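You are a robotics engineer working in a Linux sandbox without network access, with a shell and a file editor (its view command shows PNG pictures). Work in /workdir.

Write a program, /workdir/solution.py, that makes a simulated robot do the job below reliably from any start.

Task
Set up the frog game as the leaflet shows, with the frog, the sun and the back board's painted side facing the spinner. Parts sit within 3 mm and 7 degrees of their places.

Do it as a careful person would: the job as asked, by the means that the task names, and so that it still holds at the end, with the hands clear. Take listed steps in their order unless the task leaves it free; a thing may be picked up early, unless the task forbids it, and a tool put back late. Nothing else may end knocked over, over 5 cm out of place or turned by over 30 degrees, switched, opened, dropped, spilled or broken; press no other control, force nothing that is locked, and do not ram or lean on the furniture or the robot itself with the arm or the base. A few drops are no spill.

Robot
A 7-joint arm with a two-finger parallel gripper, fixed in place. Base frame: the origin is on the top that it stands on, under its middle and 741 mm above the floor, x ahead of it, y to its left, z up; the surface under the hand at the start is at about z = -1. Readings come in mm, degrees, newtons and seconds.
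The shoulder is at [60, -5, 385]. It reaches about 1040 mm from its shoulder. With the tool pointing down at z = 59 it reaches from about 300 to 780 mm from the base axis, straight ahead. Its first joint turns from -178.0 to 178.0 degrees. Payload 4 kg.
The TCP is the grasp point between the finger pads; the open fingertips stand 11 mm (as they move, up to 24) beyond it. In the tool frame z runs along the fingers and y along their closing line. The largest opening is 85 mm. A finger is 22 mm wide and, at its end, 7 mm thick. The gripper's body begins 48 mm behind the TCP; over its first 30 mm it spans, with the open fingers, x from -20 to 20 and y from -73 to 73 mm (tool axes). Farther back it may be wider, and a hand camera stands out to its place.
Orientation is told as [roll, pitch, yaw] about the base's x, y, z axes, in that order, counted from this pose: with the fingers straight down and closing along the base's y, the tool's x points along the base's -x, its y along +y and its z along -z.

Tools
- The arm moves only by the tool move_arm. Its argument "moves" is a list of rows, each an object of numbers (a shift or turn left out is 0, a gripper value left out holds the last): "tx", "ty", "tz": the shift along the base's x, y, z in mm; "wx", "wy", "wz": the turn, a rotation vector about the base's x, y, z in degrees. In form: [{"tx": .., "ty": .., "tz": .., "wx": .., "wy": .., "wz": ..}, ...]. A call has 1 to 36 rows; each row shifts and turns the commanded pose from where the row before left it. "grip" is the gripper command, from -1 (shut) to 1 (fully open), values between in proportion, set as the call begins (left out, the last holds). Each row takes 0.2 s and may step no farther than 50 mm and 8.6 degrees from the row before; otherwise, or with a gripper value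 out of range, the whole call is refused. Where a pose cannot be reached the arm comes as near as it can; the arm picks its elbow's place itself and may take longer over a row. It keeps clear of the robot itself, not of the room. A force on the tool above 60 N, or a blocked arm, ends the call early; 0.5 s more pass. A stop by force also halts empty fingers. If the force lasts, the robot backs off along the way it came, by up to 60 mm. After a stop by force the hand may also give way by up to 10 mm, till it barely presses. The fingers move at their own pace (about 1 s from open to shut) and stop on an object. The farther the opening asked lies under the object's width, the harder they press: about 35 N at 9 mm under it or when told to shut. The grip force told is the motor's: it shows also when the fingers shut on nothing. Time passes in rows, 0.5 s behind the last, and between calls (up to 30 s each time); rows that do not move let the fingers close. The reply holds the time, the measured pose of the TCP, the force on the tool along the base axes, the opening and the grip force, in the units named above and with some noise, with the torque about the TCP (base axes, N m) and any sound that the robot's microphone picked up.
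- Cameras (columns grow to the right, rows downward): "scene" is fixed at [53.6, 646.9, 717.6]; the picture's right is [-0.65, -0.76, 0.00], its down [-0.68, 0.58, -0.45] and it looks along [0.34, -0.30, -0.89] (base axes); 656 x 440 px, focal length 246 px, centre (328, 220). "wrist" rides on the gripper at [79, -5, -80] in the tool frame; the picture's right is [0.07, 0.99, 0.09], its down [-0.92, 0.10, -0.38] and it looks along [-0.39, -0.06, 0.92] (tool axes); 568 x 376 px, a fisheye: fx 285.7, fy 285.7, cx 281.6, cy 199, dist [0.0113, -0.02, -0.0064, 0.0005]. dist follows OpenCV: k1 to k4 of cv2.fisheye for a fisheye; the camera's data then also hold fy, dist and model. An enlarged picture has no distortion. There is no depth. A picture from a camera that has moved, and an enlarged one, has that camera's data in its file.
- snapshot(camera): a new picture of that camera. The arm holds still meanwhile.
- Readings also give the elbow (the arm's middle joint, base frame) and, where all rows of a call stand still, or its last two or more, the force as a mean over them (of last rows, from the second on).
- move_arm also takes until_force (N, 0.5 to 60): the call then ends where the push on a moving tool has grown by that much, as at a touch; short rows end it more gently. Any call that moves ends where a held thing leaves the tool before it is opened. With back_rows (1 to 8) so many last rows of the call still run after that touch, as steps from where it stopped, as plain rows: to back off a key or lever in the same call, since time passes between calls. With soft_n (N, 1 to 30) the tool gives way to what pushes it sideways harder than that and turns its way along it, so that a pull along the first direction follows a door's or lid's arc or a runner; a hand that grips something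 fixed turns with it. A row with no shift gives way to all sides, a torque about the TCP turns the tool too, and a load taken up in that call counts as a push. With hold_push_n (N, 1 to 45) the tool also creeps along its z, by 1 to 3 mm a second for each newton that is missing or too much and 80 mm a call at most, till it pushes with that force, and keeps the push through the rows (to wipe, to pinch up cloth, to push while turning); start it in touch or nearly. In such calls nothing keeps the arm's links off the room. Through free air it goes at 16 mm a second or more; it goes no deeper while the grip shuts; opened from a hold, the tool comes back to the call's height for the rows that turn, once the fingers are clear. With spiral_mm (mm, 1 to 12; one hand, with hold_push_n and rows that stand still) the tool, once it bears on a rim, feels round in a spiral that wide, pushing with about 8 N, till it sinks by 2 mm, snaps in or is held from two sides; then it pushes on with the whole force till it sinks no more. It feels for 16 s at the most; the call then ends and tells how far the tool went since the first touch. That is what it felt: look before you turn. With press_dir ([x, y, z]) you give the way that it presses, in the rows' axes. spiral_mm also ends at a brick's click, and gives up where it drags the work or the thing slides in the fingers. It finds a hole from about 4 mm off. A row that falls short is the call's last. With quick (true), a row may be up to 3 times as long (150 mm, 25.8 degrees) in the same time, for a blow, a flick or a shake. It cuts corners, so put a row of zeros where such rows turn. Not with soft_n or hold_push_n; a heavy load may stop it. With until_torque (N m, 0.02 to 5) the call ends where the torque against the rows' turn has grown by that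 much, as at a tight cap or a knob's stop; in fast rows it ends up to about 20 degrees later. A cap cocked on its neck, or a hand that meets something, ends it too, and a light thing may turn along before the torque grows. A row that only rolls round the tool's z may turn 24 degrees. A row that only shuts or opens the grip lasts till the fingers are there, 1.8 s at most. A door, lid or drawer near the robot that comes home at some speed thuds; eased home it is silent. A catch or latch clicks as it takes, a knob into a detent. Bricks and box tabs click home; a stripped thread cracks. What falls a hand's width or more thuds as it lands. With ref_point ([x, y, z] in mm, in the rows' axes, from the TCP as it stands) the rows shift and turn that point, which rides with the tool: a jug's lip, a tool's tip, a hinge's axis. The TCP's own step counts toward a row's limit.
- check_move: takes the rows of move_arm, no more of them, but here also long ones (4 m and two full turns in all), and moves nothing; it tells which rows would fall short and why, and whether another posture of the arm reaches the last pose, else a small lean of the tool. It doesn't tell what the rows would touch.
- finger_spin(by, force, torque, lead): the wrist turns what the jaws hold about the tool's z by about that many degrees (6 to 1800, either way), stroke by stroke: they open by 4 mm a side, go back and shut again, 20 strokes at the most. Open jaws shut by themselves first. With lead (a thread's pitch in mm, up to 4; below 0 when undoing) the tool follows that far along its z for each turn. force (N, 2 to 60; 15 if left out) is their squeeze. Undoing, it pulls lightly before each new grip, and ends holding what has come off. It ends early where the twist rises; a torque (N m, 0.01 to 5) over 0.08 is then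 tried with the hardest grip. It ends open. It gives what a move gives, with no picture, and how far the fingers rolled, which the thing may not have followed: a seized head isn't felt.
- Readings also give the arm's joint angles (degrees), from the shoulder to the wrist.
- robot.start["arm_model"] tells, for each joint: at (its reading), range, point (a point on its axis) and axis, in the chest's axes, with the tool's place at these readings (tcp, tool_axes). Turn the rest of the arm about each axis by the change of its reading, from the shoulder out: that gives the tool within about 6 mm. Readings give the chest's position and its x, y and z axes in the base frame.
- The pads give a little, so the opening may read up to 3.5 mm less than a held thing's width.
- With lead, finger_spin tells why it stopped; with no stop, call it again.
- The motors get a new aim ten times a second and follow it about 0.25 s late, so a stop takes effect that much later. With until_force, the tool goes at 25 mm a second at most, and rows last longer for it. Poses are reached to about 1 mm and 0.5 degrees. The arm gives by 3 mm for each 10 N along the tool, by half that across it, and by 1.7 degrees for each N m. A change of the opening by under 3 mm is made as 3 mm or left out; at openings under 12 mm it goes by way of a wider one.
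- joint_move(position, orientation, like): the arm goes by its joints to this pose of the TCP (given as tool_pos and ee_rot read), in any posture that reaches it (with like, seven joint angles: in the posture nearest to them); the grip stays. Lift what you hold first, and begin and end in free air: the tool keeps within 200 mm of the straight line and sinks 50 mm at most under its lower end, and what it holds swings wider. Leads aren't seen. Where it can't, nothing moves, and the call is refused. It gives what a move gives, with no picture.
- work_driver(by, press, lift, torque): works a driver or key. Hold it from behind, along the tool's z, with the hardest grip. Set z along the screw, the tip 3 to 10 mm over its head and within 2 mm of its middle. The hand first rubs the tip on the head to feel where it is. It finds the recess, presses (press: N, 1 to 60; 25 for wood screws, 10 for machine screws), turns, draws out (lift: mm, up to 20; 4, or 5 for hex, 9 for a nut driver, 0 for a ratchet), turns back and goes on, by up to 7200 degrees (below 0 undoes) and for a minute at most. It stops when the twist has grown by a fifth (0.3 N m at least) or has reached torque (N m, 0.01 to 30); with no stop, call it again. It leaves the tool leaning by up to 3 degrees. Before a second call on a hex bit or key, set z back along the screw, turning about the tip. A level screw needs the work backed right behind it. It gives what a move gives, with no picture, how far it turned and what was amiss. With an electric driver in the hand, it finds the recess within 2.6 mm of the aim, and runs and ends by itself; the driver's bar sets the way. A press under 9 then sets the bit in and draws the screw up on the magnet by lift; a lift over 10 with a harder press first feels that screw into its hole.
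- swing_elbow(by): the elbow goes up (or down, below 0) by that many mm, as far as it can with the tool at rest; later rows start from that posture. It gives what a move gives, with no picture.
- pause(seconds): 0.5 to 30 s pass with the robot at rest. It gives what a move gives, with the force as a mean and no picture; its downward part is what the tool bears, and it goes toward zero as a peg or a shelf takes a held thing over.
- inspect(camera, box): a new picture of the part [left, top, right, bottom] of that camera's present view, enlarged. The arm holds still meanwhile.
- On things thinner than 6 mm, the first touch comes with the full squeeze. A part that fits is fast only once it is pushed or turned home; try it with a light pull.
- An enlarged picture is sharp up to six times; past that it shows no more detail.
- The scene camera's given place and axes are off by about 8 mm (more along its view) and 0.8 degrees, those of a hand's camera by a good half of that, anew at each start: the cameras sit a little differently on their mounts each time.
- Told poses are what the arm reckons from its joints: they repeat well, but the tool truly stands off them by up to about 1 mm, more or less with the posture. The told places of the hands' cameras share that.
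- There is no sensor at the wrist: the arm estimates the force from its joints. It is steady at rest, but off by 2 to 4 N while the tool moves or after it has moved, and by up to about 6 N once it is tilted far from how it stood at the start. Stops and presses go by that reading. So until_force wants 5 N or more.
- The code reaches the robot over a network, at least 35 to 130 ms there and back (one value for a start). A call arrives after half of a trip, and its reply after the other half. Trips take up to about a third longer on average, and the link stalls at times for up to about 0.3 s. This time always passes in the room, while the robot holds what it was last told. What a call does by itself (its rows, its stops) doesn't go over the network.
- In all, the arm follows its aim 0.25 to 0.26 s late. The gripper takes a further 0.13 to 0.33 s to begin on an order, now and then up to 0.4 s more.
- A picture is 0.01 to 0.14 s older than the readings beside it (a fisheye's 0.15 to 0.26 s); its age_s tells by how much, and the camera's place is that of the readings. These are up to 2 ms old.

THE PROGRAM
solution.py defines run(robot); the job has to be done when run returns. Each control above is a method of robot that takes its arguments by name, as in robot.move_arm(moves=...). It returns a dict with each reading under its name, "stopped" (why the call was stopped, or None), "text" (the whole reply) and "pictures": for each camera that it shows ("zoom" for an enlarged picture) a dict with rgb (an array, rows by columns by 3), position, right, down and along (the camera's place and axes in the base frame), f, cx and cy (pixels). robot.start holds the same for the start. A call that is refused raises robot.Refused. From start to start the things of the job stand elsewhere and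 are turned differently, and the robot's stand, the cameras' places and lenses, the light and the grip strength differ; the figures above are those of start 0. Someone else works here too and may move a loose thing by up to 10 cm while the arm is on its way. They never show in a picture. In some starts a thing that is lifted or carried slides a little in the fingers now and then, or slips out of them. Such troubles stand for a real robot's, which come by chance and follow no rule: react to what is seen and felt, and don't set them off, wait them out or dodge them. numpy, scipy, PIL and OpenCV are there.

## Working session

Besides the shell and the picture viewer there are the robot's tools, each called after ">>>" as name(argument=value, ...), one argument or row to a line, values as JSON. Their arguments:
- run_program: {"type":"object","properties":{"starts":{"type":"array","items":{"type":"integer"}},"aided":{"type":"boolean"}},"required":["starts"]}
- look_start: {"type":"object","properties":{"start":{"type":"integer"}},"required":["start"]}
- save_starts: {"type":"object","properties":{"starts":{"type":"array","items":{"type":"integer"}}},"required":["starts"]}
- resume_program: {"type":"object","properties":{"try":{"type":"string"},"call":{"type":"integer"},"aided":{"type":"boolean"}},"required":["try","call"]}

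Start 0 reads:
time: 0.0
tool_pos: [536.7, 156.6, 276.4]
ee_rot: [0.0, 0.0, 0.0]
ft_force: [0.2, -0.3, 0.4]
torque: [0.04, 0.04, 0.01]
finger_gap: 85.2
grasp_force: 0.1
joint angles: [-5.0, 38.7, -39.5, 85.5, 26.1, 65.2, 140.7]
elbow: [319.0, -30.2, 715.8]
chest position: [-0.1, 0.0, 384.9]
chest axes: [[1.0, 0.0003, 0.0], [-0.0003, 1.0, 0.0], [0.0, 0.0, 1.0]]
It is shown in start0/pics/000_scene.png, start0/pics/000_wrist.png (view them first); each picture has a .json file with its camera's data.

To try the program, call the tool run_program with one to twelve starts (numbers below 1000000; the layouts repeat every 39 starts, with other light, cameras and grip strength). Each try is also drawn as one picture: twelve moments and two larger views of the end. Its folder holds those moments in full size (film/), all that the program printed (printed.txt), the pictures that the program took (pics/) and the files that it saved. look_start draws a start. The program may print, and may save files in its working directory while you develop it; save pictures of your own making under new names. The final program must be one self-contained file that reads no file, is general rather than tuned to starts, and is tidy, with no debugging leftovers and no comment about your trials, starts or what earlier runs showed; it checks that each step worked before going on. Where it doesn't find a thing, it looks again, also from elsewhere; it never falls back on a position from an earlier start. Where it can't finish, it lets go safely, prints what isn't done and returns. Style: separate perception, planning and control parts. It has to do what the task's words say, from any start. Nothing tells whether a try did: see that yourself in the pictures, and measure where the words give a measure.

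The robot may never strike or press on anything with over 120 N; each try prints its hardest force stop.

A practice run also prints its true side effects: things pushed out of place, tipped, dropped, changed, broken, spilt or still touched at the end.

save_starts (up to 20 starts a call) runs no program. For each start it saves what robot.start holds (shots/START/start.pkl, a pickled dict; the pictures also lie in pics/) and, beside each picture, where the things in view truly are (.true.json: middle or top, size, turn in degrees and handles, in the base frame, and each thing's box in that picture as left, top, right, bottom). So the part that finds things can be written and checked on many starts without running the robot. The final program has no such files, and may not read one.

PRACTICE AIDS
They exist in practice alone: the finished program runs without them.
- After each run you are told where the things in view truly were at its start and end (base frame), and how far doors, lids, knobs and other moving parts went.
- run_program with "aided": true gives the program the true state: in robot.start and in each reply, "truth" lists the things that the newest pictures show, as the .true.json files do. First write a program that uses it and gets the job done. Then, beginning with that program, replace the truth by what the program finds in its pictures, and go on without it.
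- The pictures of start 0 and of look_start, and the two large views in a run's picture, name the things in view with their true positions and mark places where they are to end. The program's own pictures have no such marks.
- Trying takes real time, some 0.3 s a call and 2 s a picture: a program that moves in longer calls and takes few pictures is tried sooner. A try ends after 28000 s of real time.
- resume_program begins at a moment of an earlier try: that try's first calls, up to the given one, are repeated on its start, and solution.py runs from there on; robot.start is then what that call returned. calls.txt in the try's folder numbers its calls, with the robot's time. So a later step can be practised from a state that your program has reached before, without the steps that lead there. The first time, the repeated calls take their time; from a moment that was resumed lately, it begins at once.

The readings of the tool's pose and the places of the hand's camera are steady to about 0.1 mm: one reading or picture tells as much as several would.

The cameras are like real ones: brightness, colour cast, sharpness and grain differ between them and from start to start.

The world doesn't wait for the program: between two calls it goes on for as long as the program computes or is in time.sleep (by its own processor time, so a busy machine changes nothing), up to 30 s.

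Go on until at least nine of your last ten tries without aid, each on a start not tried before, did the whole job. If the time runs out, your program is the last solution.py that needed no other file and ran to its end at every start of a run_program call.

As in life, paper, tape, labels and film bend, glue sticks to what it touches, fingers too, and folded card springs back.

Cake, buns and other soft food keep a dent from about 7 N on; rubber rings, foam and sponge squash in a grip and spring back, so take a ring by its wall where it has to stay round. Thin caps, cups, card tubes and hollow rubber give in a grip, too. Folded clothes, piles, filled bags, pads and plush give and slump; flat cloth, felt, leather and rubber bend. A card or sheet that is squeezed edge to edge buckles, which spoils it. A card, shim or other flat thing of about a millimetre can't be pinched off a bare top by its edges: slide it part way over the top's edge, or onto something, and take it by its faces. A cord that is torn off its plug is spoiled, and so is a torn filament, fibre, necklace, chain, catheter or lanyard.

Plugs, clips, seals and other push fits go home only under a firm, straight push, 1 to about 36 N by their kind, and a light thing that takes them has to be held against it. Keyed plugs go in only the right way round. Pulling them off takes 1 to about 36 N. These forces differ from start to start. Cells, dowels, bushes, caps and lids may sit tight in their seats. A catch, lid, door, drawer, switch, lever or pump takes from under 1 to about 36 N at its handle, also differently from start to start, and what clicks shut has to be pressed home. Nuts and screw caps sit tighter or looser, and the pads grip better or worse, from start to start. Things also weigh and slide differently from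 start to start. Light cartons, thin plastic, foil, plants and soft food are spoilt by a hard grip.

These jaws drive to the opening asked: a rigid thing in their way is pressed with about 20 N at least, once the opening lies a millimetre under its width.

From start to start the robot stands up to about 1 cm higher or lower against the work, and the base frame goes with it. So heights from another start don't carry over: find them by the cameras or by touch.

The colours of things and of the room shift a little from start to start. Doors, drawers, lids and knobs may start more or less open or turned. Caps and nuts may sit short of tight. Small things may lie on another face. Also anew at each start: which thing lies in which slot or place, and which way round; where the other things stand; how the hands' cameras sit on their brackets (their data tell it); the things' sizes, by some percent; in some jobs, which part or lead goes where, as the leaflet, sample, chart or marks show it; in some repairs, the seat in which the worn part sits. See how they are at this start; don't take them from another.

```bash
cd /workdir && ls -laR . | head -50 && cat start0/pics/*.json; nproc; free -g; python3 -c "import cv2, numpy, scipy; print(cv2.__version__, numpy.__version__, scipy.__version__)"
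```

```text
.:
total 16
drwxr-xr-x  4 agent agent 4096 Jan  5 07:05 .
drwxr-xr-x 22 root  root  4096 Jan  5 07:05 ..
drwxr-xr-x  2 agent agent 4096 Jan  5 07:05 pics
drwxr-xr-x  3 agent agent 4096 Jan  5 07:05 start0

./pics:
total 8
drwxr-xr-x 2 agent agent 4096 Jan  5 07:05 .
drwxr-xr-x 4 agent agent 4096 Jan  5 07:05 ..

./start0:
total 12
drwxr-xr-x 3 agent agent 4096 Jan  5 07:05 .
drwxr-xr-x 4 agent agent 4096 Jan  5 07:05 ..
drwxr-xr-x 2 agent agent 4096 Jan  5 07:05 pics

./start0/pics:
total 760
drwxr-xr-x 2 agent agent   4096 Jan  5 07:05 .
drwxr-xr-x 3 agent agent   4096 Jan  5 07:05 ..
-rw-r--r-- 1 agent agent    195 Jan  1  1970 000_scene.json
-rw-r--r-- 1 agent agent 474959 Jan  1  1970 000_scene.png
-rw-r--r-- 1 agent agent    272 Jan  1  1970 000_wrist.json
-rw-r--r-- 1 agent agent 283386 Jan  1  1970 000_wrist.png
{"position": [53.6, 646.9, 717.6], "right": [-0.6515, -0.7586, 0.0], "down": [-0.6764, 0.5809, -0.4529], "along": [0.3436, -0.2951, -0.8916], "f": 246.3, "cx": 328.0, "cy": 220.0, "age_s": 0.031}{"position": [456.5, 152.0, 357.2], "right": [-0.0716, 0.9931, -0.0932], "down": [0.9182, 0.1021, 0.3829], "along": [0.3897, -0.0582, -0.9191], "f": 285.7, "cx": 281.6, "cy": 199.0, "fy": 285.7, "dist": [0.0113, -0.02, -0.0064, 0.0005], "model": "fisheye", "age_s": 0.178}2
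               total        used        free      shared  buff/cache   available
Mem:               3           0           3           0           0           3
Swap:              0           0           0
4.12.0 2.3.5 1.16.1
```

View /workdir/start0/pics/000_scene.png

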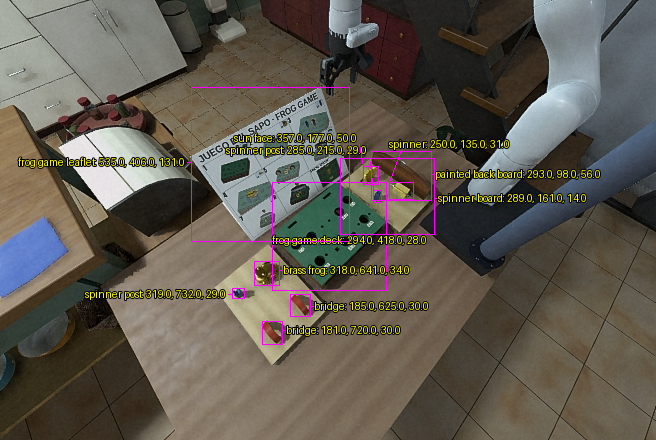

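View /workdir/start0/pics/000_wrist.png

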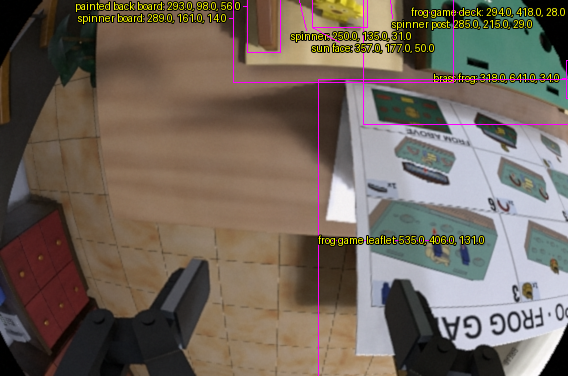

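>>> save_starts(
  starts=[0,1,2,3,4,5,6,7,8,9,10,11,12,13,14,15,16,17,18,19],
)

```text
shots/0: start.pkl, pics/000_scene.true.json, pics/000_wrist.true.json
shots/1: start.pkl, pics/000_scene.true.json, pics/000_wrist.true.json
shots/2: start.pkl, pics/000_scene.true.json, pics/000_wrist.true.json
shots/3: start.pkl, pics/000_scene.true.json, pics/000_wrist.true.json
shots/4: start.pkl, pics/000_scene.true.json, pics/000_wrist.true.json
shots/5: start.pkl, pics/000_scene.true.json, pics/000_wrist.true.json
shots/6: start.pkl, pics/000_scene.true.json, pics/000_wrist.true.json
shots/7: start.pkl, pics/000_scene.true.json, pics/000_wrist.true.json
shots/8: start.pkl, pics/000_scene.true.json, pics/000_wrist.true.json
shots/9: start.pkl, pics/000_scene.true.json, pics/000_wrist.true.json
shots/10: start.pkl, pics/000_scene.true.json, pics/000_wrist.true.json
shots/11: start.pkl, pics/000_scene.true.json, pics/000_wrist.true.json
shots/12: start.pkl, pics/000_scene.true.json, pics/000_wrist.true.json
shots/13: start.pkl, pics/000_scene.true.json, pics/000_wrist.true.json
shots/14: start.pkl, pics/000_scene.true.json, pics/000_wrist.true.json
shots/15: start.pkl, pics/000_scene.true.json, pics/000_wrist.true.json
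shots/16: start.pkl, pics/000_scene.true.json, pics/000_wrist.true.json
shots/17: start.pkl, pics/000_scene.true.json, pics/000_wrist.true.json
shots/18: start.pkl, pics/000_scene.true.json, pics/000_wrist.true.json
shots/19: start.pkl, pics/000_scene.true.json, pics/000_wrist.true.json
```

>>> look_start(
  start=1,
)

```text
time: 0.0
tool_pos: [375.6, 392.4, 338.0]
ee_rot: [0.0, 0.0, 0.0]
ft_force: [0.3, 0.5, 0.1]
torque: [-0.05, 0.01, 0.0]
finger_gap: 85.3
grasp_force: 0.2
joint angles: [54.1, 29.4, 4.9, 80.0, -2.5, 70.8, 131.1]
elbow: [186.1, 163.9, 750.9]
chest position: [-0.1, 0.0, 384.8]
chest axes: [[1.0, -0.0002, 0.0], [0.0002, 1.0, 0.0], [0.0, 0.0, 1.0]]
pictures: runs/002_start1/pics/000_scene.png, runs/002_start1/pics/000_wrist.png
```

```bash
cd /workdir && cat shots/0/pics/000_scene.true.json; echo; ls shots/0 shots/0/pics; python3 -c "
import pickle
d=pickle.load(open('shots/0/start.pkl','rb'))
for k,v in d.items():
    if k!='pictures': print(k,':',v)
for k,v in d['pictures'].items():
    print(k,{a:(b if a!='rgb' else b.shape) for a,b in v.items()})
"
```

```text
{"time_s": 0.0, "things": [{"name": "frog game deck", "centre": [294.0, 418.0, 28.0], "size": [276.0, 213.0, 58.0], "yaw": -87.0, "tilt": 0, "foot_top_z": [-1.0, 57.0], "box": [272, 182, 386, 290]}, {"name": "spinner post", "centre": [319.0, 732.0, 29.0], "size": [15.0, 17.0, 54.0], "yaw": -8.0, "tilt": 0, "foot_top_z": [2.0, 56.0], "box": [232, 288, 244, 298]}, {"name": "spinner post", "centre": [285.0, 215.0, 29.0], "size": [15.0, 17.0, 54.0], "yaw": -166.0, "tilt": 0, "foot_top_z": [2.0, 56.0], "box": [373, 190, 381, 202]}, {"name": "spinner", "centre": [250.0, 135.0, 31.0], "size": [94.0, 29.0, 29.0], "yaw": -173.0, "tilt": 0, "foot_top_z": [16.0, 45.0], "box": [389, 182, 413, 199]}, {"name":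 "bridge", "centre": [181.0, 720.0, 30.0], "size": [61.0, 17.0, 57.0], "yaw": -178.0, "tilt": 0, "foot_top_z": [2.0, 59.0], "box": [262, 321, 282, 344]}, {"name": "bridge", "centre": [185.0, 625.0, 30.0], "size": [61.0, 17.0, 57.0], "yaw": 2.0, "tilt": 0, "foot_top_z": [2.0, 59.0], "box": [290, 294, 310, 316]}, {"name": "brass frog", "centre": [318.0, 641.0, 34.0], "size": [55.0, 69.0, 65.0], "yaw": -178.0, "tilt": 0, "foot_top_z": [2.0, 67.0], "box": [254, 261, 279, 285]}, {"name": "painted back board", "centre": [293.0, 98.0, 56.0], "size": [234.0, 15.0, 107.0], "yaw": 3.0, "tilt": 0, "foot_top_z": [2.0, 109.0], "box": [371, 151, 431, 200]}, {"name": "sun face", "centre": [357.0, 177.0, 50.0], "size": [53.0, 15.0, 69.0], "yaw": 80.0, "tilt": 0, "foot_top_z": [16.0, 84.0], "box": [363, 166, 378, 184]}, {"name": "frog game leaflet", "centre": [535.0, 406.0, 131.0], "size": [420.0, 193.0, 265.0], "yaw": -91.0, "tilt": 0, "foot_top_z": [-1.0, 264.0], "box": [191, 87, 349, 241]}, {"name": "spinner board", "centre": [289.0, 161.0, 14.0], "size": [191.0, 266.0, 31.0], "yaw": -87.0, "tilt": 0, "foot_top_z": [-1.0, 30.0], "box": [340, 158, 434, 234]}]}
shots/0:
pics
start.pkl

shots/0/pics:
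000_scene.json
000_scene.png
000_scene.true.json
000_wrist.json
000_wrist.png
000_wrist.true.json
stopped : None
text : time: 0.0
tool_pos: [536.7, 156.6, 276.4]
ee_rot: [0.0, 0.0, 0.0]
ft_force: [0.2, -0.3, 0.4]
torque: [0.04, 0.04, 0.01]
finger_gap: 85.2
grasp_force: 0.1
joint angles: [-5.0, 38.7, -39.5, 85.5, 26.1, 65.2, 140.7]
elbow: [319.0, -30.2, 715.8]
chest position: [-0.1, 0.0, 384.9]
chest axes: [[1.0, 0.0003, 0.0], [-0.0003, 1.0, 0.0], [0.0, 0.0, 1.0]]
time : 0.0
tool_pos : [536.7, 156.6, 276.4]
ee_rot : [0.0, 0.0, 0.0]
ft_force : [0.2, -0.3, 0.4]
torque : [0.04, 0.04, 0.01]
finger_gap : 85.2
grasp_force : 0.1
joint angles : [-5.0, 38.7, -39.5, 85.5, 26.1, 65.2, 140.7]
elbow : [319.0, -30.2, 715.8]
chest position : [-0.1, 0.0, 384.9]
chest axes : [[1.0, 0.0003, 0.0], [-0.0003, 1.0, 0.0], [0.0, 0.0, 1.0]]
arm_model : {'at': [-5.04, 38.75, -39.51, 85.48, 26.09, 65.16, 140.69], 'range': [[-175.0, 175.0], [-126.0, 126.0], [-175.0, 175.0], [2.0, 145.0], [-175.0, 175.0], [-117.0, 117.0], [-175.0, 175.0]], 'point': [[60.0, 0.0, -128.3], [59.5, -5.4, 0.0], [190.1, -23.3, 164.1], [318.6, -29.7, 330.7], [462.3, 95.3, 245.7], [536.6, 156.3, 201.2], [536.6, 156.4, 33.8]], 'axis': [[0.0, 0.0, 1.0], [0.0878, 0.9961, 0.0], [-0.6235, 0.055, -0.7799], [-0.4265, 0.8121, 0.3982], [-0.7023, -0.5747, 0.42], [-0.6337, 0.7736, -0.001], [-0.0008, 0.0007, 1.0]], 'slides': [False, False, False, False, False, False, False], 'tcp': [536.7, 156.3, -108.3], 'tool_axes': [[-1.0, -0.0002, -0.0008], [-0.0002, 1.0, -0.0007], [0.0008, -0.0007, -1.0]]}
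scene {'position': array([ 53.6, 646.9, 717.6]), 'right': array([-0.6515, -0.7586,  0.    ]), 'down': array([-0.6764,  0.5809, -0.4529]), 'along': array([ 0.3436, -0.2951, -0.8916]), 'f': 246.3, 'cx': 328.0, 'cy': 220.0, 'age_s': 0.031, 'rgb': (440, 656, 3)}
wrist {'position': array([456.5, 152. , 357.2]), 'right': array([-0.0716,  0.9931, -0.0932]), 'down': array([0.9182, 0.1021, 0.3829]), 'along': array([ 0.3897, -0.0582, -0.9191]), 'f': 285.7, 'cx': 281.6, 'cy': 199.0, 'fy': 285.7, 'dist': array([ 0.0113, -0.02  , -0.0064,  0.0005]), 'model': 'fisheye', 'age_s': 0.178, 'rgb': (376, 568, 3)}
```

View /workdir/runs/002_start1/pics/000_scene.png

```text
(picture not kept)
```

View /workdir/runs/002_start1/pics/000_wrist.png

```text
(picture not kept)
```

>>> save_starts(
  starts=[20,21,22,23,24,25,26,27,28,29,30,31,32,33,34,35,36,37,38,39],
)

```text
shots/20: start.pkl, pics/000_scene.true.json, pics/000_wrist.true.json
shots/21: start.pkl, pics/000_scene.true.json, pics/000_wrist.true.json
shots/22: start.pkl, pics/000_scene.true.json, pics/000_wrist.true.json
shots/23: start.pkl, pics/000_scene.true.json, pics/000_wrist.true.json
shots/24: start.pkl, pics/000_scene.true.json, pics/000_wrist.true.json
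shots/25: start.pkl, pics/000_scene.true.json, pics/000_wrist.true.json
shots/26: start.pkl, pics/000_scene.true.json, pics/000_wrist.true.json
shots/27: start.pkl, pics/000_scene.true.json, pics/000_wrist.true.json
shots/28: start.pkl, pics/000_scene.true.json, pics/000_wrist.true.json
shots/29: start.pkl, pics/000_scene.true.json, pics/000_wrist.true.json
shots/30: start.pkl, pics/000_scene.true.json, pics/000_wrist.true.json
shots/31: start.pkl, pics/000_scene.true.json, pics/000_wrist.true.json
shots/32: start.pkl, pics/000_scene.true.json, pics/000_wrist.true.json
shots/33: start.pkl, pics/000_scene.true.json, pics/000_wrist.true.json
shots/34: start.pkl, pics/000_scene.true.json, pics/000_wrist.true.json
shots/35: start.pkl, pics/000_scene.true.json, pics/000_wrist.true.json
shots/36: start.pkl, pics/000_scene.true.json, pics/000_wrist.true.json
shots/37: start.pkl, pics/000_scene.true.json, pics/000_wrist.true.json
shots/38: start.pkl, pics/000_scene.true.json, pics/000_wrist.true.json
shots/39: start.pkl, pics/000_scene.true.json, pics/000_wrist.true.json
```

```bash
cd /workdir && mkdir -p dev && cat > dev/sheet.py <<'E'
import pickle, numpy as np, cv2, json
for g in range(0,40,8):
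    ims=[]
    for s in range(g,g+8):
        d=pickle.load(open(f'shots/{s}/start.pkl','rb'))
        im=d['pictures']['scene']['rgb'][:,:,::-1].copy()
        im=cv2.resize(im,(656,440))
        cv2.putText(im,str(s),(10,30),0,1,(0,255,255),2)
        ims.append(im)
    ims.append(ims[0]*0)
    cv2.imwrite(f'dev/sheet{g}.png',np.vstack([np.hstack(ims[i:i+3]) for i in (0,3,6)]))
for s in range(40):
    d=pickle.load(open(f'shots/{s}/start.pkl','rb'))
    sc=d['pictures']['scene']; w=d['pictures']['wrist']
    print(s,'tool',d['tool_pos'],d['ee_rot'],'cam',sc['position'],sc['f'],sc['rgb'].shape,'wr',w['f'],w['rgb'].shape,np.round(w['position']-d['tool_pos'],1),w['along'],w.get('model'),list(d['pictures']))
    t={}
    for c in ('scene','wrist'):
        for th in json.load(open(f'shots/{s}/pics/000_{c}.true.json'))['things']:
            t[(th['name'],tuple(th['centre']))]=th
    if s<6:
      for k,th in t.items(): print('    ',th['name'],th['centre'],th['size'],th['yaw'],th['tilt'],th['foot_top_z'])
E
python3 dev/sheet.py
```

```text
0 tool [536.7, 156.6, 276.4] [0.0, 0.0, 0.0] cam [ 53.6 646.9 717.6] 246.3 (440, 656, 3) wr 285.7 (376, 568, 3) [-80.2  -4.6  80.8] [ 0.3897 -0.0582 -0.9191] fisheye ['scene', 'wrist']
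     frog game deck [294.0, 418.0, 28.0] [276.0, 213.0, 58.0] -87.0 0 [-1.0, 57.0]
     spinner post [319.0, 732.0, 29.0] [15.0, 17.0, 54.0] -8.0 0 [2.0, 56.0]
     spinner post [285.0, 215.0, 29.0] [15.0, 17.0, 54.0] -166.0 0 [2.0, 56.0]
     spinner [250.0, 135.0, 31.0] [94.0, 29.0, 29.0] -173.0 0 [16.0, 45.0]
     bridge [181.0, 720.0, 30.0] [61.0, 17.0, 57.0] -178.0 0 [2.0, 59.0]
     bridge [185.0, 625.0, 30.0] [61.0, 17.0, 57.0] 2.0 0 [2.0, 59.0]
     brass frog [318.0, 641.0, 34.0] [55.0, 69.0, 65.0] -178.0 0 [2.0, 67.0]
     painted back board [293.0, 98.0, 56.0] [234.0, 15.0, 107.0] 3.0 0 [2.0, 109.0]
     sun face [357.0, 177.0, 50.0] [53.0, 15.0, 69.0] 80.0 0 [16.0, 84.0]
     frog game leaflet [535.0, 406.0, 131.0] [420.0, 193.0, 265.0] -91.0 0 [-1.0, 264.0]
     spinner board [289.0, 161.0, 14.0] [191.0, 266.0, 31.0] -87.0 0 [-1.0, 30.0]
1 tool [375.6, 392.4, 338.0] [0.0, 0.0, 0.0] cam [ 403.4 -641.9  556.2] 309.1 (440, 656, 3) wr 278.2 (376, 568, 3) [-81.7  -1.6  76.6] [ 0.4793 -0.0021 -0.8777] fisheye ['scene', 'wrist']
     frog game deck [535.0, 43.0, 24.0] [242.0, 186.0, 51.0] -141.0 0 [-2.0, 50.0]
     spinner post [833.0, 197.0, 25.0] [13.0, 15.0, 47.0] 41.0 0 [1.0, 49.0]
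     spinner post [366.0, -81.0, 25.0] [13.0, 15.0, 47.0] 41.0 0 [1.0, 49.0]
     spinner [322.0, -16.0, 26.0] [82.0, 26.0, 26.0] 53.0 0 [13.0, 39.0]
     bridge [750.0, 286.0, 26.0] [53.0, 15.0, 50.0] 131.0 0 [1.0, 51.0]
     bridge [687.0, 231.0, 26.0] [53.0, 15.0, 50.0] 131.0 0 [1.0, 51.0]
     brass frog [770.0, 149.0, 30.0] [48.0, 61.0, 57.0] 131.0 0 [1.0, 58.0]
     painted back board [282.0, -139.0, 48.0] [205.0, 13.0, 94.0] -56.0 0 [1.0, 95.0]
     sun face [388.0, -168.0, 43.0] [47.0, 13.0, 60.0] 20.0 0 [13.0, 73.0]
2 tool [427.1, 335.9, 292.5] [0.0, 0.0, 0.0] cam [ 402.5 -492.8  548.9] 284.5 (440, 656, 3) wr 254.7 (376, 568, 3) [-78.5   5.4  80.9] [ 0.3863 -0.0611 -0.9204] fisheye ['scene', 'wrist']
     frog game deck [458.0, -11.0, 18.0] [255.0, 196.0, 54.0] -142.0 0 [-9.0, 45.0]
     spinner post [736.0, 176.0, 19.0] [14.0, 16.0, 50.0] 133.0 0 [-6.0, 44.0]
     spinner post [292.0, -133.0, 19.0] [14.0, 16.0, 50.0] 42.0 0 [-6.0, 44.0]
     spinner [263.0, -168.0, 20.0] [86.0, 27.0, 27.0] 107.0 0 [7.0, 34.0]
     bridge [643.0, 264.0, 20.0] [56.0, 16.0, 52.0] 133.0 0 [-6.0, 46.0]
     bridge [580.0, 202.0, 20.0] [56.0, 16.0, 52.0] -46.0 0 [-6.0, 46.0]
     brass frog [673.0, 121.0, 24.0] [51.0, 64.0, 60.0] 134.0 0 [-6.0, 54.0]
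     painted back board [222.0, -215.0, 43.0] [216.0, 14.0, 99.0] -41.0 0 [-6.0, 93.0]
     sun face [332.0, -178.0, 38.0] [49.0, 14.0, 63.0] 48.0 0 [7.0, 70.0]
     frog board [660.0, 184.0, -1.0] [177.0, 245.0, 16.0] -136.0 0 [-9.0, 7.0]
3 tool [373.4, -268.8, 294.6] [0.0, 0.0, 0.0] cam [-2562.3  2867.4  1185.9] 604.4 (440, 656, 3) wr 271.3 (376, 568, 3) [-76.6   3.2  79.9] [ 0.4545 -0.0014 -0.8908] fisheye ['scene', 'wrist']
     frog game deck [551.0, -13.0, 26.0] [279.0, 214.0, 59.0] -150.0 0 [-3.0, 56.0]
     spinner post [374.0, -113.0, 27.0] [15.0, 17.0, 55.0] -157.0 0 [0.0, 55.0]
     spinner [297.0, -60.0, 29.0] [94.0, 30.0, 30.0] 58.0 0 [14.0, 43.0]
     bridge [774.0, 216.0, 29.0] [61.0, 17.0, 57.0] 120.0 0 [0.0, 57.0]
     bridge [691.0, 168.0, 29.0] [61.0, 17.0, 57.0] -60.0 0 [0.0, 57.0]
     brass frog [768.0, 57.0, 33.0] [56.0, 70.0, 65.0] 120.0 0 [0.0, 65.0]
     painted back board [270.0, -169.0, 54.0] [236.0, 15.0, 108.0] -62.0 0 [0.0, 108.0]
     sun face [396.0, -198.0, 48.0] [54.0, 15.0, 69.0] 28.0 0 [14.0, 83.0]
     spinner board [327.0, -138.0, 12.0] [193.0, 268.0, 31.0] -152.0 0 [-3.0, 28.0]
     frog game leaflet [704.0, -230.0, 129.0] [420.0, 193.0, 265.0] -147.0 0 [-3.0, 262.0]
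4 tool [493.0, -229.0, 301.0] [0.0, 0.0, 0.0] cam [ 51.8 489.9 556.6] 219.8 (440, 656, 3) wr 288.5 (376, 568, 3) [-80.   -2.4  76.9] [ 0.4467 -0.0039 -0.8947] fisheye ['scene', 'wrist']
     frog game deck [510.0, -37.0, 21.0] [248.0, 191.0, 52.0] -139.0 0 [-5.0, 47.0]
     spinner post [783.0, 103.0, 22.0] [13.0, 15.0, 49.0] 37.0 0 [-3.0, 46.0]
     spinner post [336.0, -156.0, 22.0] [13.0, 15.0, 49.0] 123.0 0 [-3.0, 46.0]
     spinner [297.0, -81.0, 23.0] [84.0, 26.0, 26.0] 38.0 0 [10.0, 36.0]
     bridge [705.0, 199.0, 23.0] [54.0, 15.0, 51.0] 127.0 0 [-3.0, 49.0]
     bridge [636.0, 148.0, 23.0] [54.0, 15.0, 51.0] -53.0 0 [-3.0, 49.0]
     brass frog [715.0, 58.0, 27.0] [50.0, 62.0, 58.0] 127.0 0 [-3.0, 56.0]
     painted back board [247.0, -212.0, 46.0] [210.0, 13.0, 96.0] -57.0 0 [-3.0, 94.0]
     sun face [360.0, -201.0, 41.0] [48.0, 13.0, 62.0] 46.0 0 [10.0, 71.0]
     frog game leaflet [610.0, -261.0, 127.0] [420.0, 193.0, 265.0] -142.0 0 [-5.0, 260.0]
     spinner board [295.0, -181.0, 8.0] [172.0, 239.0, 28.0] -147.0 0 [-5.0, 22.0]
5 tool [492.4, 255.6, 316.6] [0.0, -0.1, 0.1] cam [401.  494.8 552. ] 269.8 (440, 656, 3) wr 268.8 (376, 568, 3) [-75.7  -3.   77. ] [ 0.3537  0.0216 -0.9351] fisheye ['scene', 'wrist']
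     frog game deck [507.0, 267.0, 23.0] [244.0, 188.0, 52.0] -123.0 0 [-3.0, 49.0]
     spinner post [675.0, 496.0, 24.0] [13.0, 15.0, 48.0] -31.0 0 [0.0, 48.0]
     spinner post [369.0, 86.0, 24.0] [13.0, 15.0, 48.0] 151.0 0 [0.0, 48.0]
     spinner [298.0, 158.0, 25.0] [83.0, 26.0, 26.0] -57.0 0 [12.0, 38.0]
     bridge [567.0, 554.0, 25.0] [54.0, 15.0, 50.0] 150.0 0 [0.0, 50.0]
     bridge [524.0, 481.0, 25.0] [54.0, 15.0, 50.0] -30.0 0 [0.0, 50.0]
     brass frog [630.0, 429.0, 29.0] [49.0, 61.0, 57.0] 150.0 0 [0.0, 57.0]
     painted back board [318.0, -5.0, 48.0] [207.0, 13.0, 95.0] -29.0 0 [0.0, 95.0]
     sun face [423.0, 7.0, 43.0] [47.0, 13.0, 61.0] 70.0 0 [12.0, 73.0]
     frog game leaflet [685.0, 116.0, 130.0] [420.0, 193.0, 265.0] -121.0 0 [-3.0, 263.0]
     frog board [603.0, 484.0, 5.0] [169.0, 235.0, 15.0] -120.0 0 [-3.0, 12.0]
     spinner board [346.0, 45.0, 11.0] [169.0, 235.0, 27.0] -119.0 0 [-3.0, 25.0]
6 tool [460.1, -12.0, 368.1] [0.0, -0.1, 0.2] cam [224.8 492.8 717.8] 287.1 (440, 656, 3) wr 285.1 (376, 568, 3) [-85.6   1.4  80.1] [ 0.3518 -0.0413 -0.9351] fisheye ['scene', 'wrist']
7 tool [377.4, 391.6, 307.7] [0.1, -0.1, 0.0] cam [ 403.6 -494.2  714.8] 322.8 (440, 656, 3) wr 252.6 (376, 568, 3) [-79.1   1.   77.5] [ 0.423  -0.0244 -0.9058] fisheye ['scene', 'wrist']
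8 tool [368.8, -241.5, 320.6] [0.0, 0.0, 0.0] cam [ 55.  493.1 560.1] 280.5 (440, 656, 3) wr 256.9 (376, 568, 3) [-82.6  -3.8  83.2] [ 0.4023 -0.0117 -0.9154] fisheye ['scene', 'wrist']
9 tool [542.0, -37.6, 345.1] [0.0, 0.0, 0.0] cam [225.4 496.  707.8] 325.0 (440, 656, 3) wr 295.6 (376, 568, 3) [-85.1   5.9  75.5] [ 0.4457  0.0189 -0.895 ] fisheye ['scene', 'wrist']
10 tool [456.5, 240.1, 366.9] [0.1, 0.0, 0.0] cam [ 57.3 493.7 556.5] 302.5 (440, 656, 3) wr 249.5 (376, 568, 3) [-78.8  -5.8  77.3] [ 0.4045 -0.0032 -0.9146] fisheye ['scene', 'wrist']
11 tool [539.3, 66.7, 279.9] [0.0, -0.1, 0.0] cam [-2702.6  2904.4  1221.7] 604.4 (440, 656, 3) wr 280.6 (376, 568, 3) [-77.1  -4.3  80.2] [ 0.464  -0.0187 -0.8856] fisheye ['scene', 'wrist']
12 tool [542.1, 43.5, 337.7] [0.1, -0.1, 0.0] cam [222.6 493.8 718. ] 289.5 (440, 656, 3) wr 284.7 (376, 568, 3) [-79.7   3.7  82. ] [ 0.484  -0.0378 -0.8742] fisheye ['scene', 'wrist']
13 tool [479.5, 181.3, 355.7] [0.0, -0.1, 0.0] cam [225.6 644.  710.1] 312.1 (440, 656, 3) wr 256.0 (376, 568, 3) [-79.7  -1.8  81. ] [ 0.4023 -0.0479 -0.9142] fisheye ['scene', 'wrist']
14 tool [582.8, -62.4, 286.6] [0.0, 0.0, 0.0] cam [401.2 493.7 556. ] 247.2 (440, 656, 3) wr 278.3 (376, 568, 3) [-74.7  -5.1  76.8] [ 0.433  -0.0223 -0.9011] fisheye ['scene', 'wrist']
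15 tool [490.0, 234.4, 311.8] [0.1, 0.0, 0.0] cam [400.8 494.  548.4] 313.9 (440, 656, 3) wr 267.5 (376, 568, 3) [-84.4  -3.   81.4] [ 0.3515  0.042  -0.9353] fisheye ['scene', 'wrist']
16 tool [529.4, -137.1, 271.6] [0.0, 0.0, -0.1] cam [405.1 491.9 555.8] 260.2 (440, 656, 3) wr 280.0 (376, 568, 3) [-76.9  -0.3  77. ] [ 0.44   -0.0032 -0.898 ] fisheye ['scene', 'wrist']
17 tool [411.2, 354.9, 268.5] [0.0, 0.0, 0.0] cam [220.2 645.5 549.5] 262.7 (440, 656, 3) wr 259.7 (376, 568, 3) [-79.2   5.6  82. ] [ 0.4968 -0.0522 -0.8663] fisheye ['scene', 'wrist']
18 tool [525.7, -135.6, 312.8] [0.1, 0.1, 0.0] cam [220.7 642.6 709.4] 320.6 (440, 656, 3) wr 261.7 (376, 568, 3) [-81.4  -1.8  78.7] [ 0.4582 -0.0102 -0.8888] fisheye ['scene', 'wrist']
19 tool [388.7, 312.1, 269.5] [0.0, 0.0, 0.0] cam [219.2 642.9 551.1] 250.3 (440, 656, 3) wr 282.2 (376, 568, 3) [-78.   -1.7  76.6] [ 0.4311  0.0098 -0.9023] fisheye ['scene', 'wrist']
20 tool [503.6, -23.9, 334.3] [0.0, -0.1, 0.0] cam [-2082.6   529.8  1300.3] 604.4 (440, 656, 3) wr 283.9 (376, 568, 3) [-80.9  -5.1  76.4] [ 0.4524 -0.0252 -0.8915] fisheye ['scene', 'wrist']
21 tool [535.4, 92.9, 339.7] [0.0, 0.0, 0.0] cam [398.8 495.7 711.4] 219.8 (440, 656, 3) wr 282.4 (376, 568, 3) [-82.4   2.5  76.1] [ 0.494   0.0519 -0.8679] fisheye ['scene', 'wrist']
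22 tool [451.9, -296.1, 371.1] [-0.1, -0.1, 0.0] cam [-3146.3  2331.1  1258.5] 604.4 (440, 656, 3) wr 277.2 (376, 568, 3) [-79.2  -3.   82. ] [ 0.4537 -0.0359 -0.8904] fisheye ['scene', 'wrist']
23 tool [298.2, 454.2, 313.3] [0.0, 0.0, 0.0] cam [398.3 496.  552.8] 329.5 (440, 656, 3) wr 269.5 (376, 568, 3) [-79.2  -3.8  78.4] [ 0.4939 -0.0486 -0.8682] fisheye ['scene', 'wrist']
24 tool [460.9, 288.0, 286.1] [0.0, 0.0, 0.0] cam [222.5 641.  554.9] 260.3 (440, 656, 3) wr 269.3 (376, 568, 3) [-80.    5.4  81.7] [ 0.3634 -0.0146 -0.9315] fisheye ['scene', 'wrist']
25 tool [536.5, -86.9, 349.0] [0.0, 0.0, 0.0] cam [220.5 642.6 717.7] 300.0 (440, 656, 3) wr 283.5 (376, 568, 3) [-78.3  -2.4  78.5] [ 0.4145 -0.0522 -0.9086] fisheye ['scene', 'wrist']
26 tool [500.9, 136.5, 358.3] [0.1, 0.0, 0.0] cam [403.2 494.9 712.5] 272.3 (440, 656, 3) wr 270.5 (376, 568, 3) [-83.1   2.7  80.4] [ 0.4949 -0.0087 -0.8688] fisheye ['scene', 'wrist']
27 tool [487.1, 323.3, 265.0] [0.0, 0.0, 0.0] cam [ 50.  643.5 711.8] 290.9 (440, 656, 3) wr 277.3 (376, 568, 3) [-85.6  -2.4  79.3] [ 0.3553  0.0478 -0.9335] fisheye ['scene', 'wrist']
28 tool [442.5, 361.6, 285.7] [0.0, 0.0, -0.1] cam [ 51.9 644.6 709.2] 276.2 (440, 656, 3) wr 264.8 (376, 568, 3) [-79.5  -4.2  82.2] [ 0.3543  0.0462 -0.9339] fisheye ['scene', 'wrist']
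29 tool [436.5, 198.2, 288.6] [0.0, 0.0, 0.0] cam [223.3 643.2 716.2] 340.2 (440, 656, 3) wr 262.3 (376, 568, 3) [-78.1  -4.7  79.3] [ 0.4695 -0.0319 -0.8824] fisheye ['scene', 'wrist']
30 tool [542.5, -29.7, 326.3] [0.0, 0.0, 0.0] cam [ 398.8 -493.9  709.6] 294.0 (440, 656, 3) wr 267.8 (376, 568, 3) [-80.3  -0.9  78.7] [ 0.4679 -0.0156 -0.8837] fisheye ['scene', 'wrist']
31 tool [471.7, 270.0, 321.7] [0.0, 0.0, 0.0] cam [224.1 498.5 710.8] 287.0 (440, 656, 3) wr 264.5 (376, 568, 3) [-78.    5.3  78. ] [ 0.4993  0.0656 -0.8639] fisheye ['scene', 'wrist']
32 tool [543.7, -5.8, 286.1] [0.0, 0.0, -0.1] cam [404.1 490.9 549. ] 263.9 (440, 656, 3) wr 269.0 (376, 568, 3) [-82.   -3.7  77. ] [ 0.4407 -0.0418 -0.8967] fisheye ['scene', 'wrist']
33 tool [486.0, 242.9, 327.9] [0.0, 0.0, 0.0] cam [226.1 494.9 712.6] 308.2 (440, 656, 3) wr 278.3 (376, 568, 3) [-80.    3.3  78.4] [ 0.4197  0.058  -0.9058] fisheye ['scene', 'wrist']
34 tool [417.9, 346.5, 345.8] [0.0, -0.1, 0.1] cam [226.4 645.3 554.3] 310.6 (440, 656, 3) wr 257.4 (376, 568, 3) [-81.   -1.3  78.9] [ 0.5002 -0.0025 -0.866 ] fisheye ['scene', 'wrist']
35 tool [486.8, 240.8, 352.0] [0.0, 0.0, 0.0] cam [ 52.6 641.5 551.9] 276.5 (440, 656, 3) wr 261.7 (376, 568, 3) [-75.5  -4.   78.3] [ 0.4503 -0.0662 -0.8904] fisheye ['scene', 'wrist']
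36 tool [541.0, -47.9, 292.4] [0.0, 0.0, 0.0] cam [226.  644.2 558.5] 305.9 (440, 656, 3) wr 235.8 (376, 568, 3) [-79.8   3.6  76.5] [ 0.451  -0.0572 -0.8907] fisheye ['scene', 'wrist']
37 tool [446.3, -278.5, 266.3] [0.0, 0.0, 0.0] cam [ 56.6 494.7 713.2] 294.1 (440, 656, 3) wr 276.8 (376, 568, 3) [-84.   -4.5  83.2] [ 0.3763 -0.0249 -0.9262] fisheye ['scene', 'wrist']
38 tool [463.0, 284.3, 338.5] [0.0, 0.0, 0.0] cam [222.  644.7 713.7] 254.6 (440, 656, 3) wr 283.9 (376, 568, 3) [-78.   -2.3  82.6] [ 0.3915 -0.0318 -0.9196] fisheye ['scene', 'wrist']
39 tool [230.5, 492.1, 290.6] [0.0, 0.0, 0.0] cam [397.1 648.2 717. ] 264.4 (440, 656, 3) wr 279.8 (376, 568, 3) [-81.5  -4.9  77.9] [ 0.4089  0.0174 -0.9123] fisheye ['scene', 'wrist']
```

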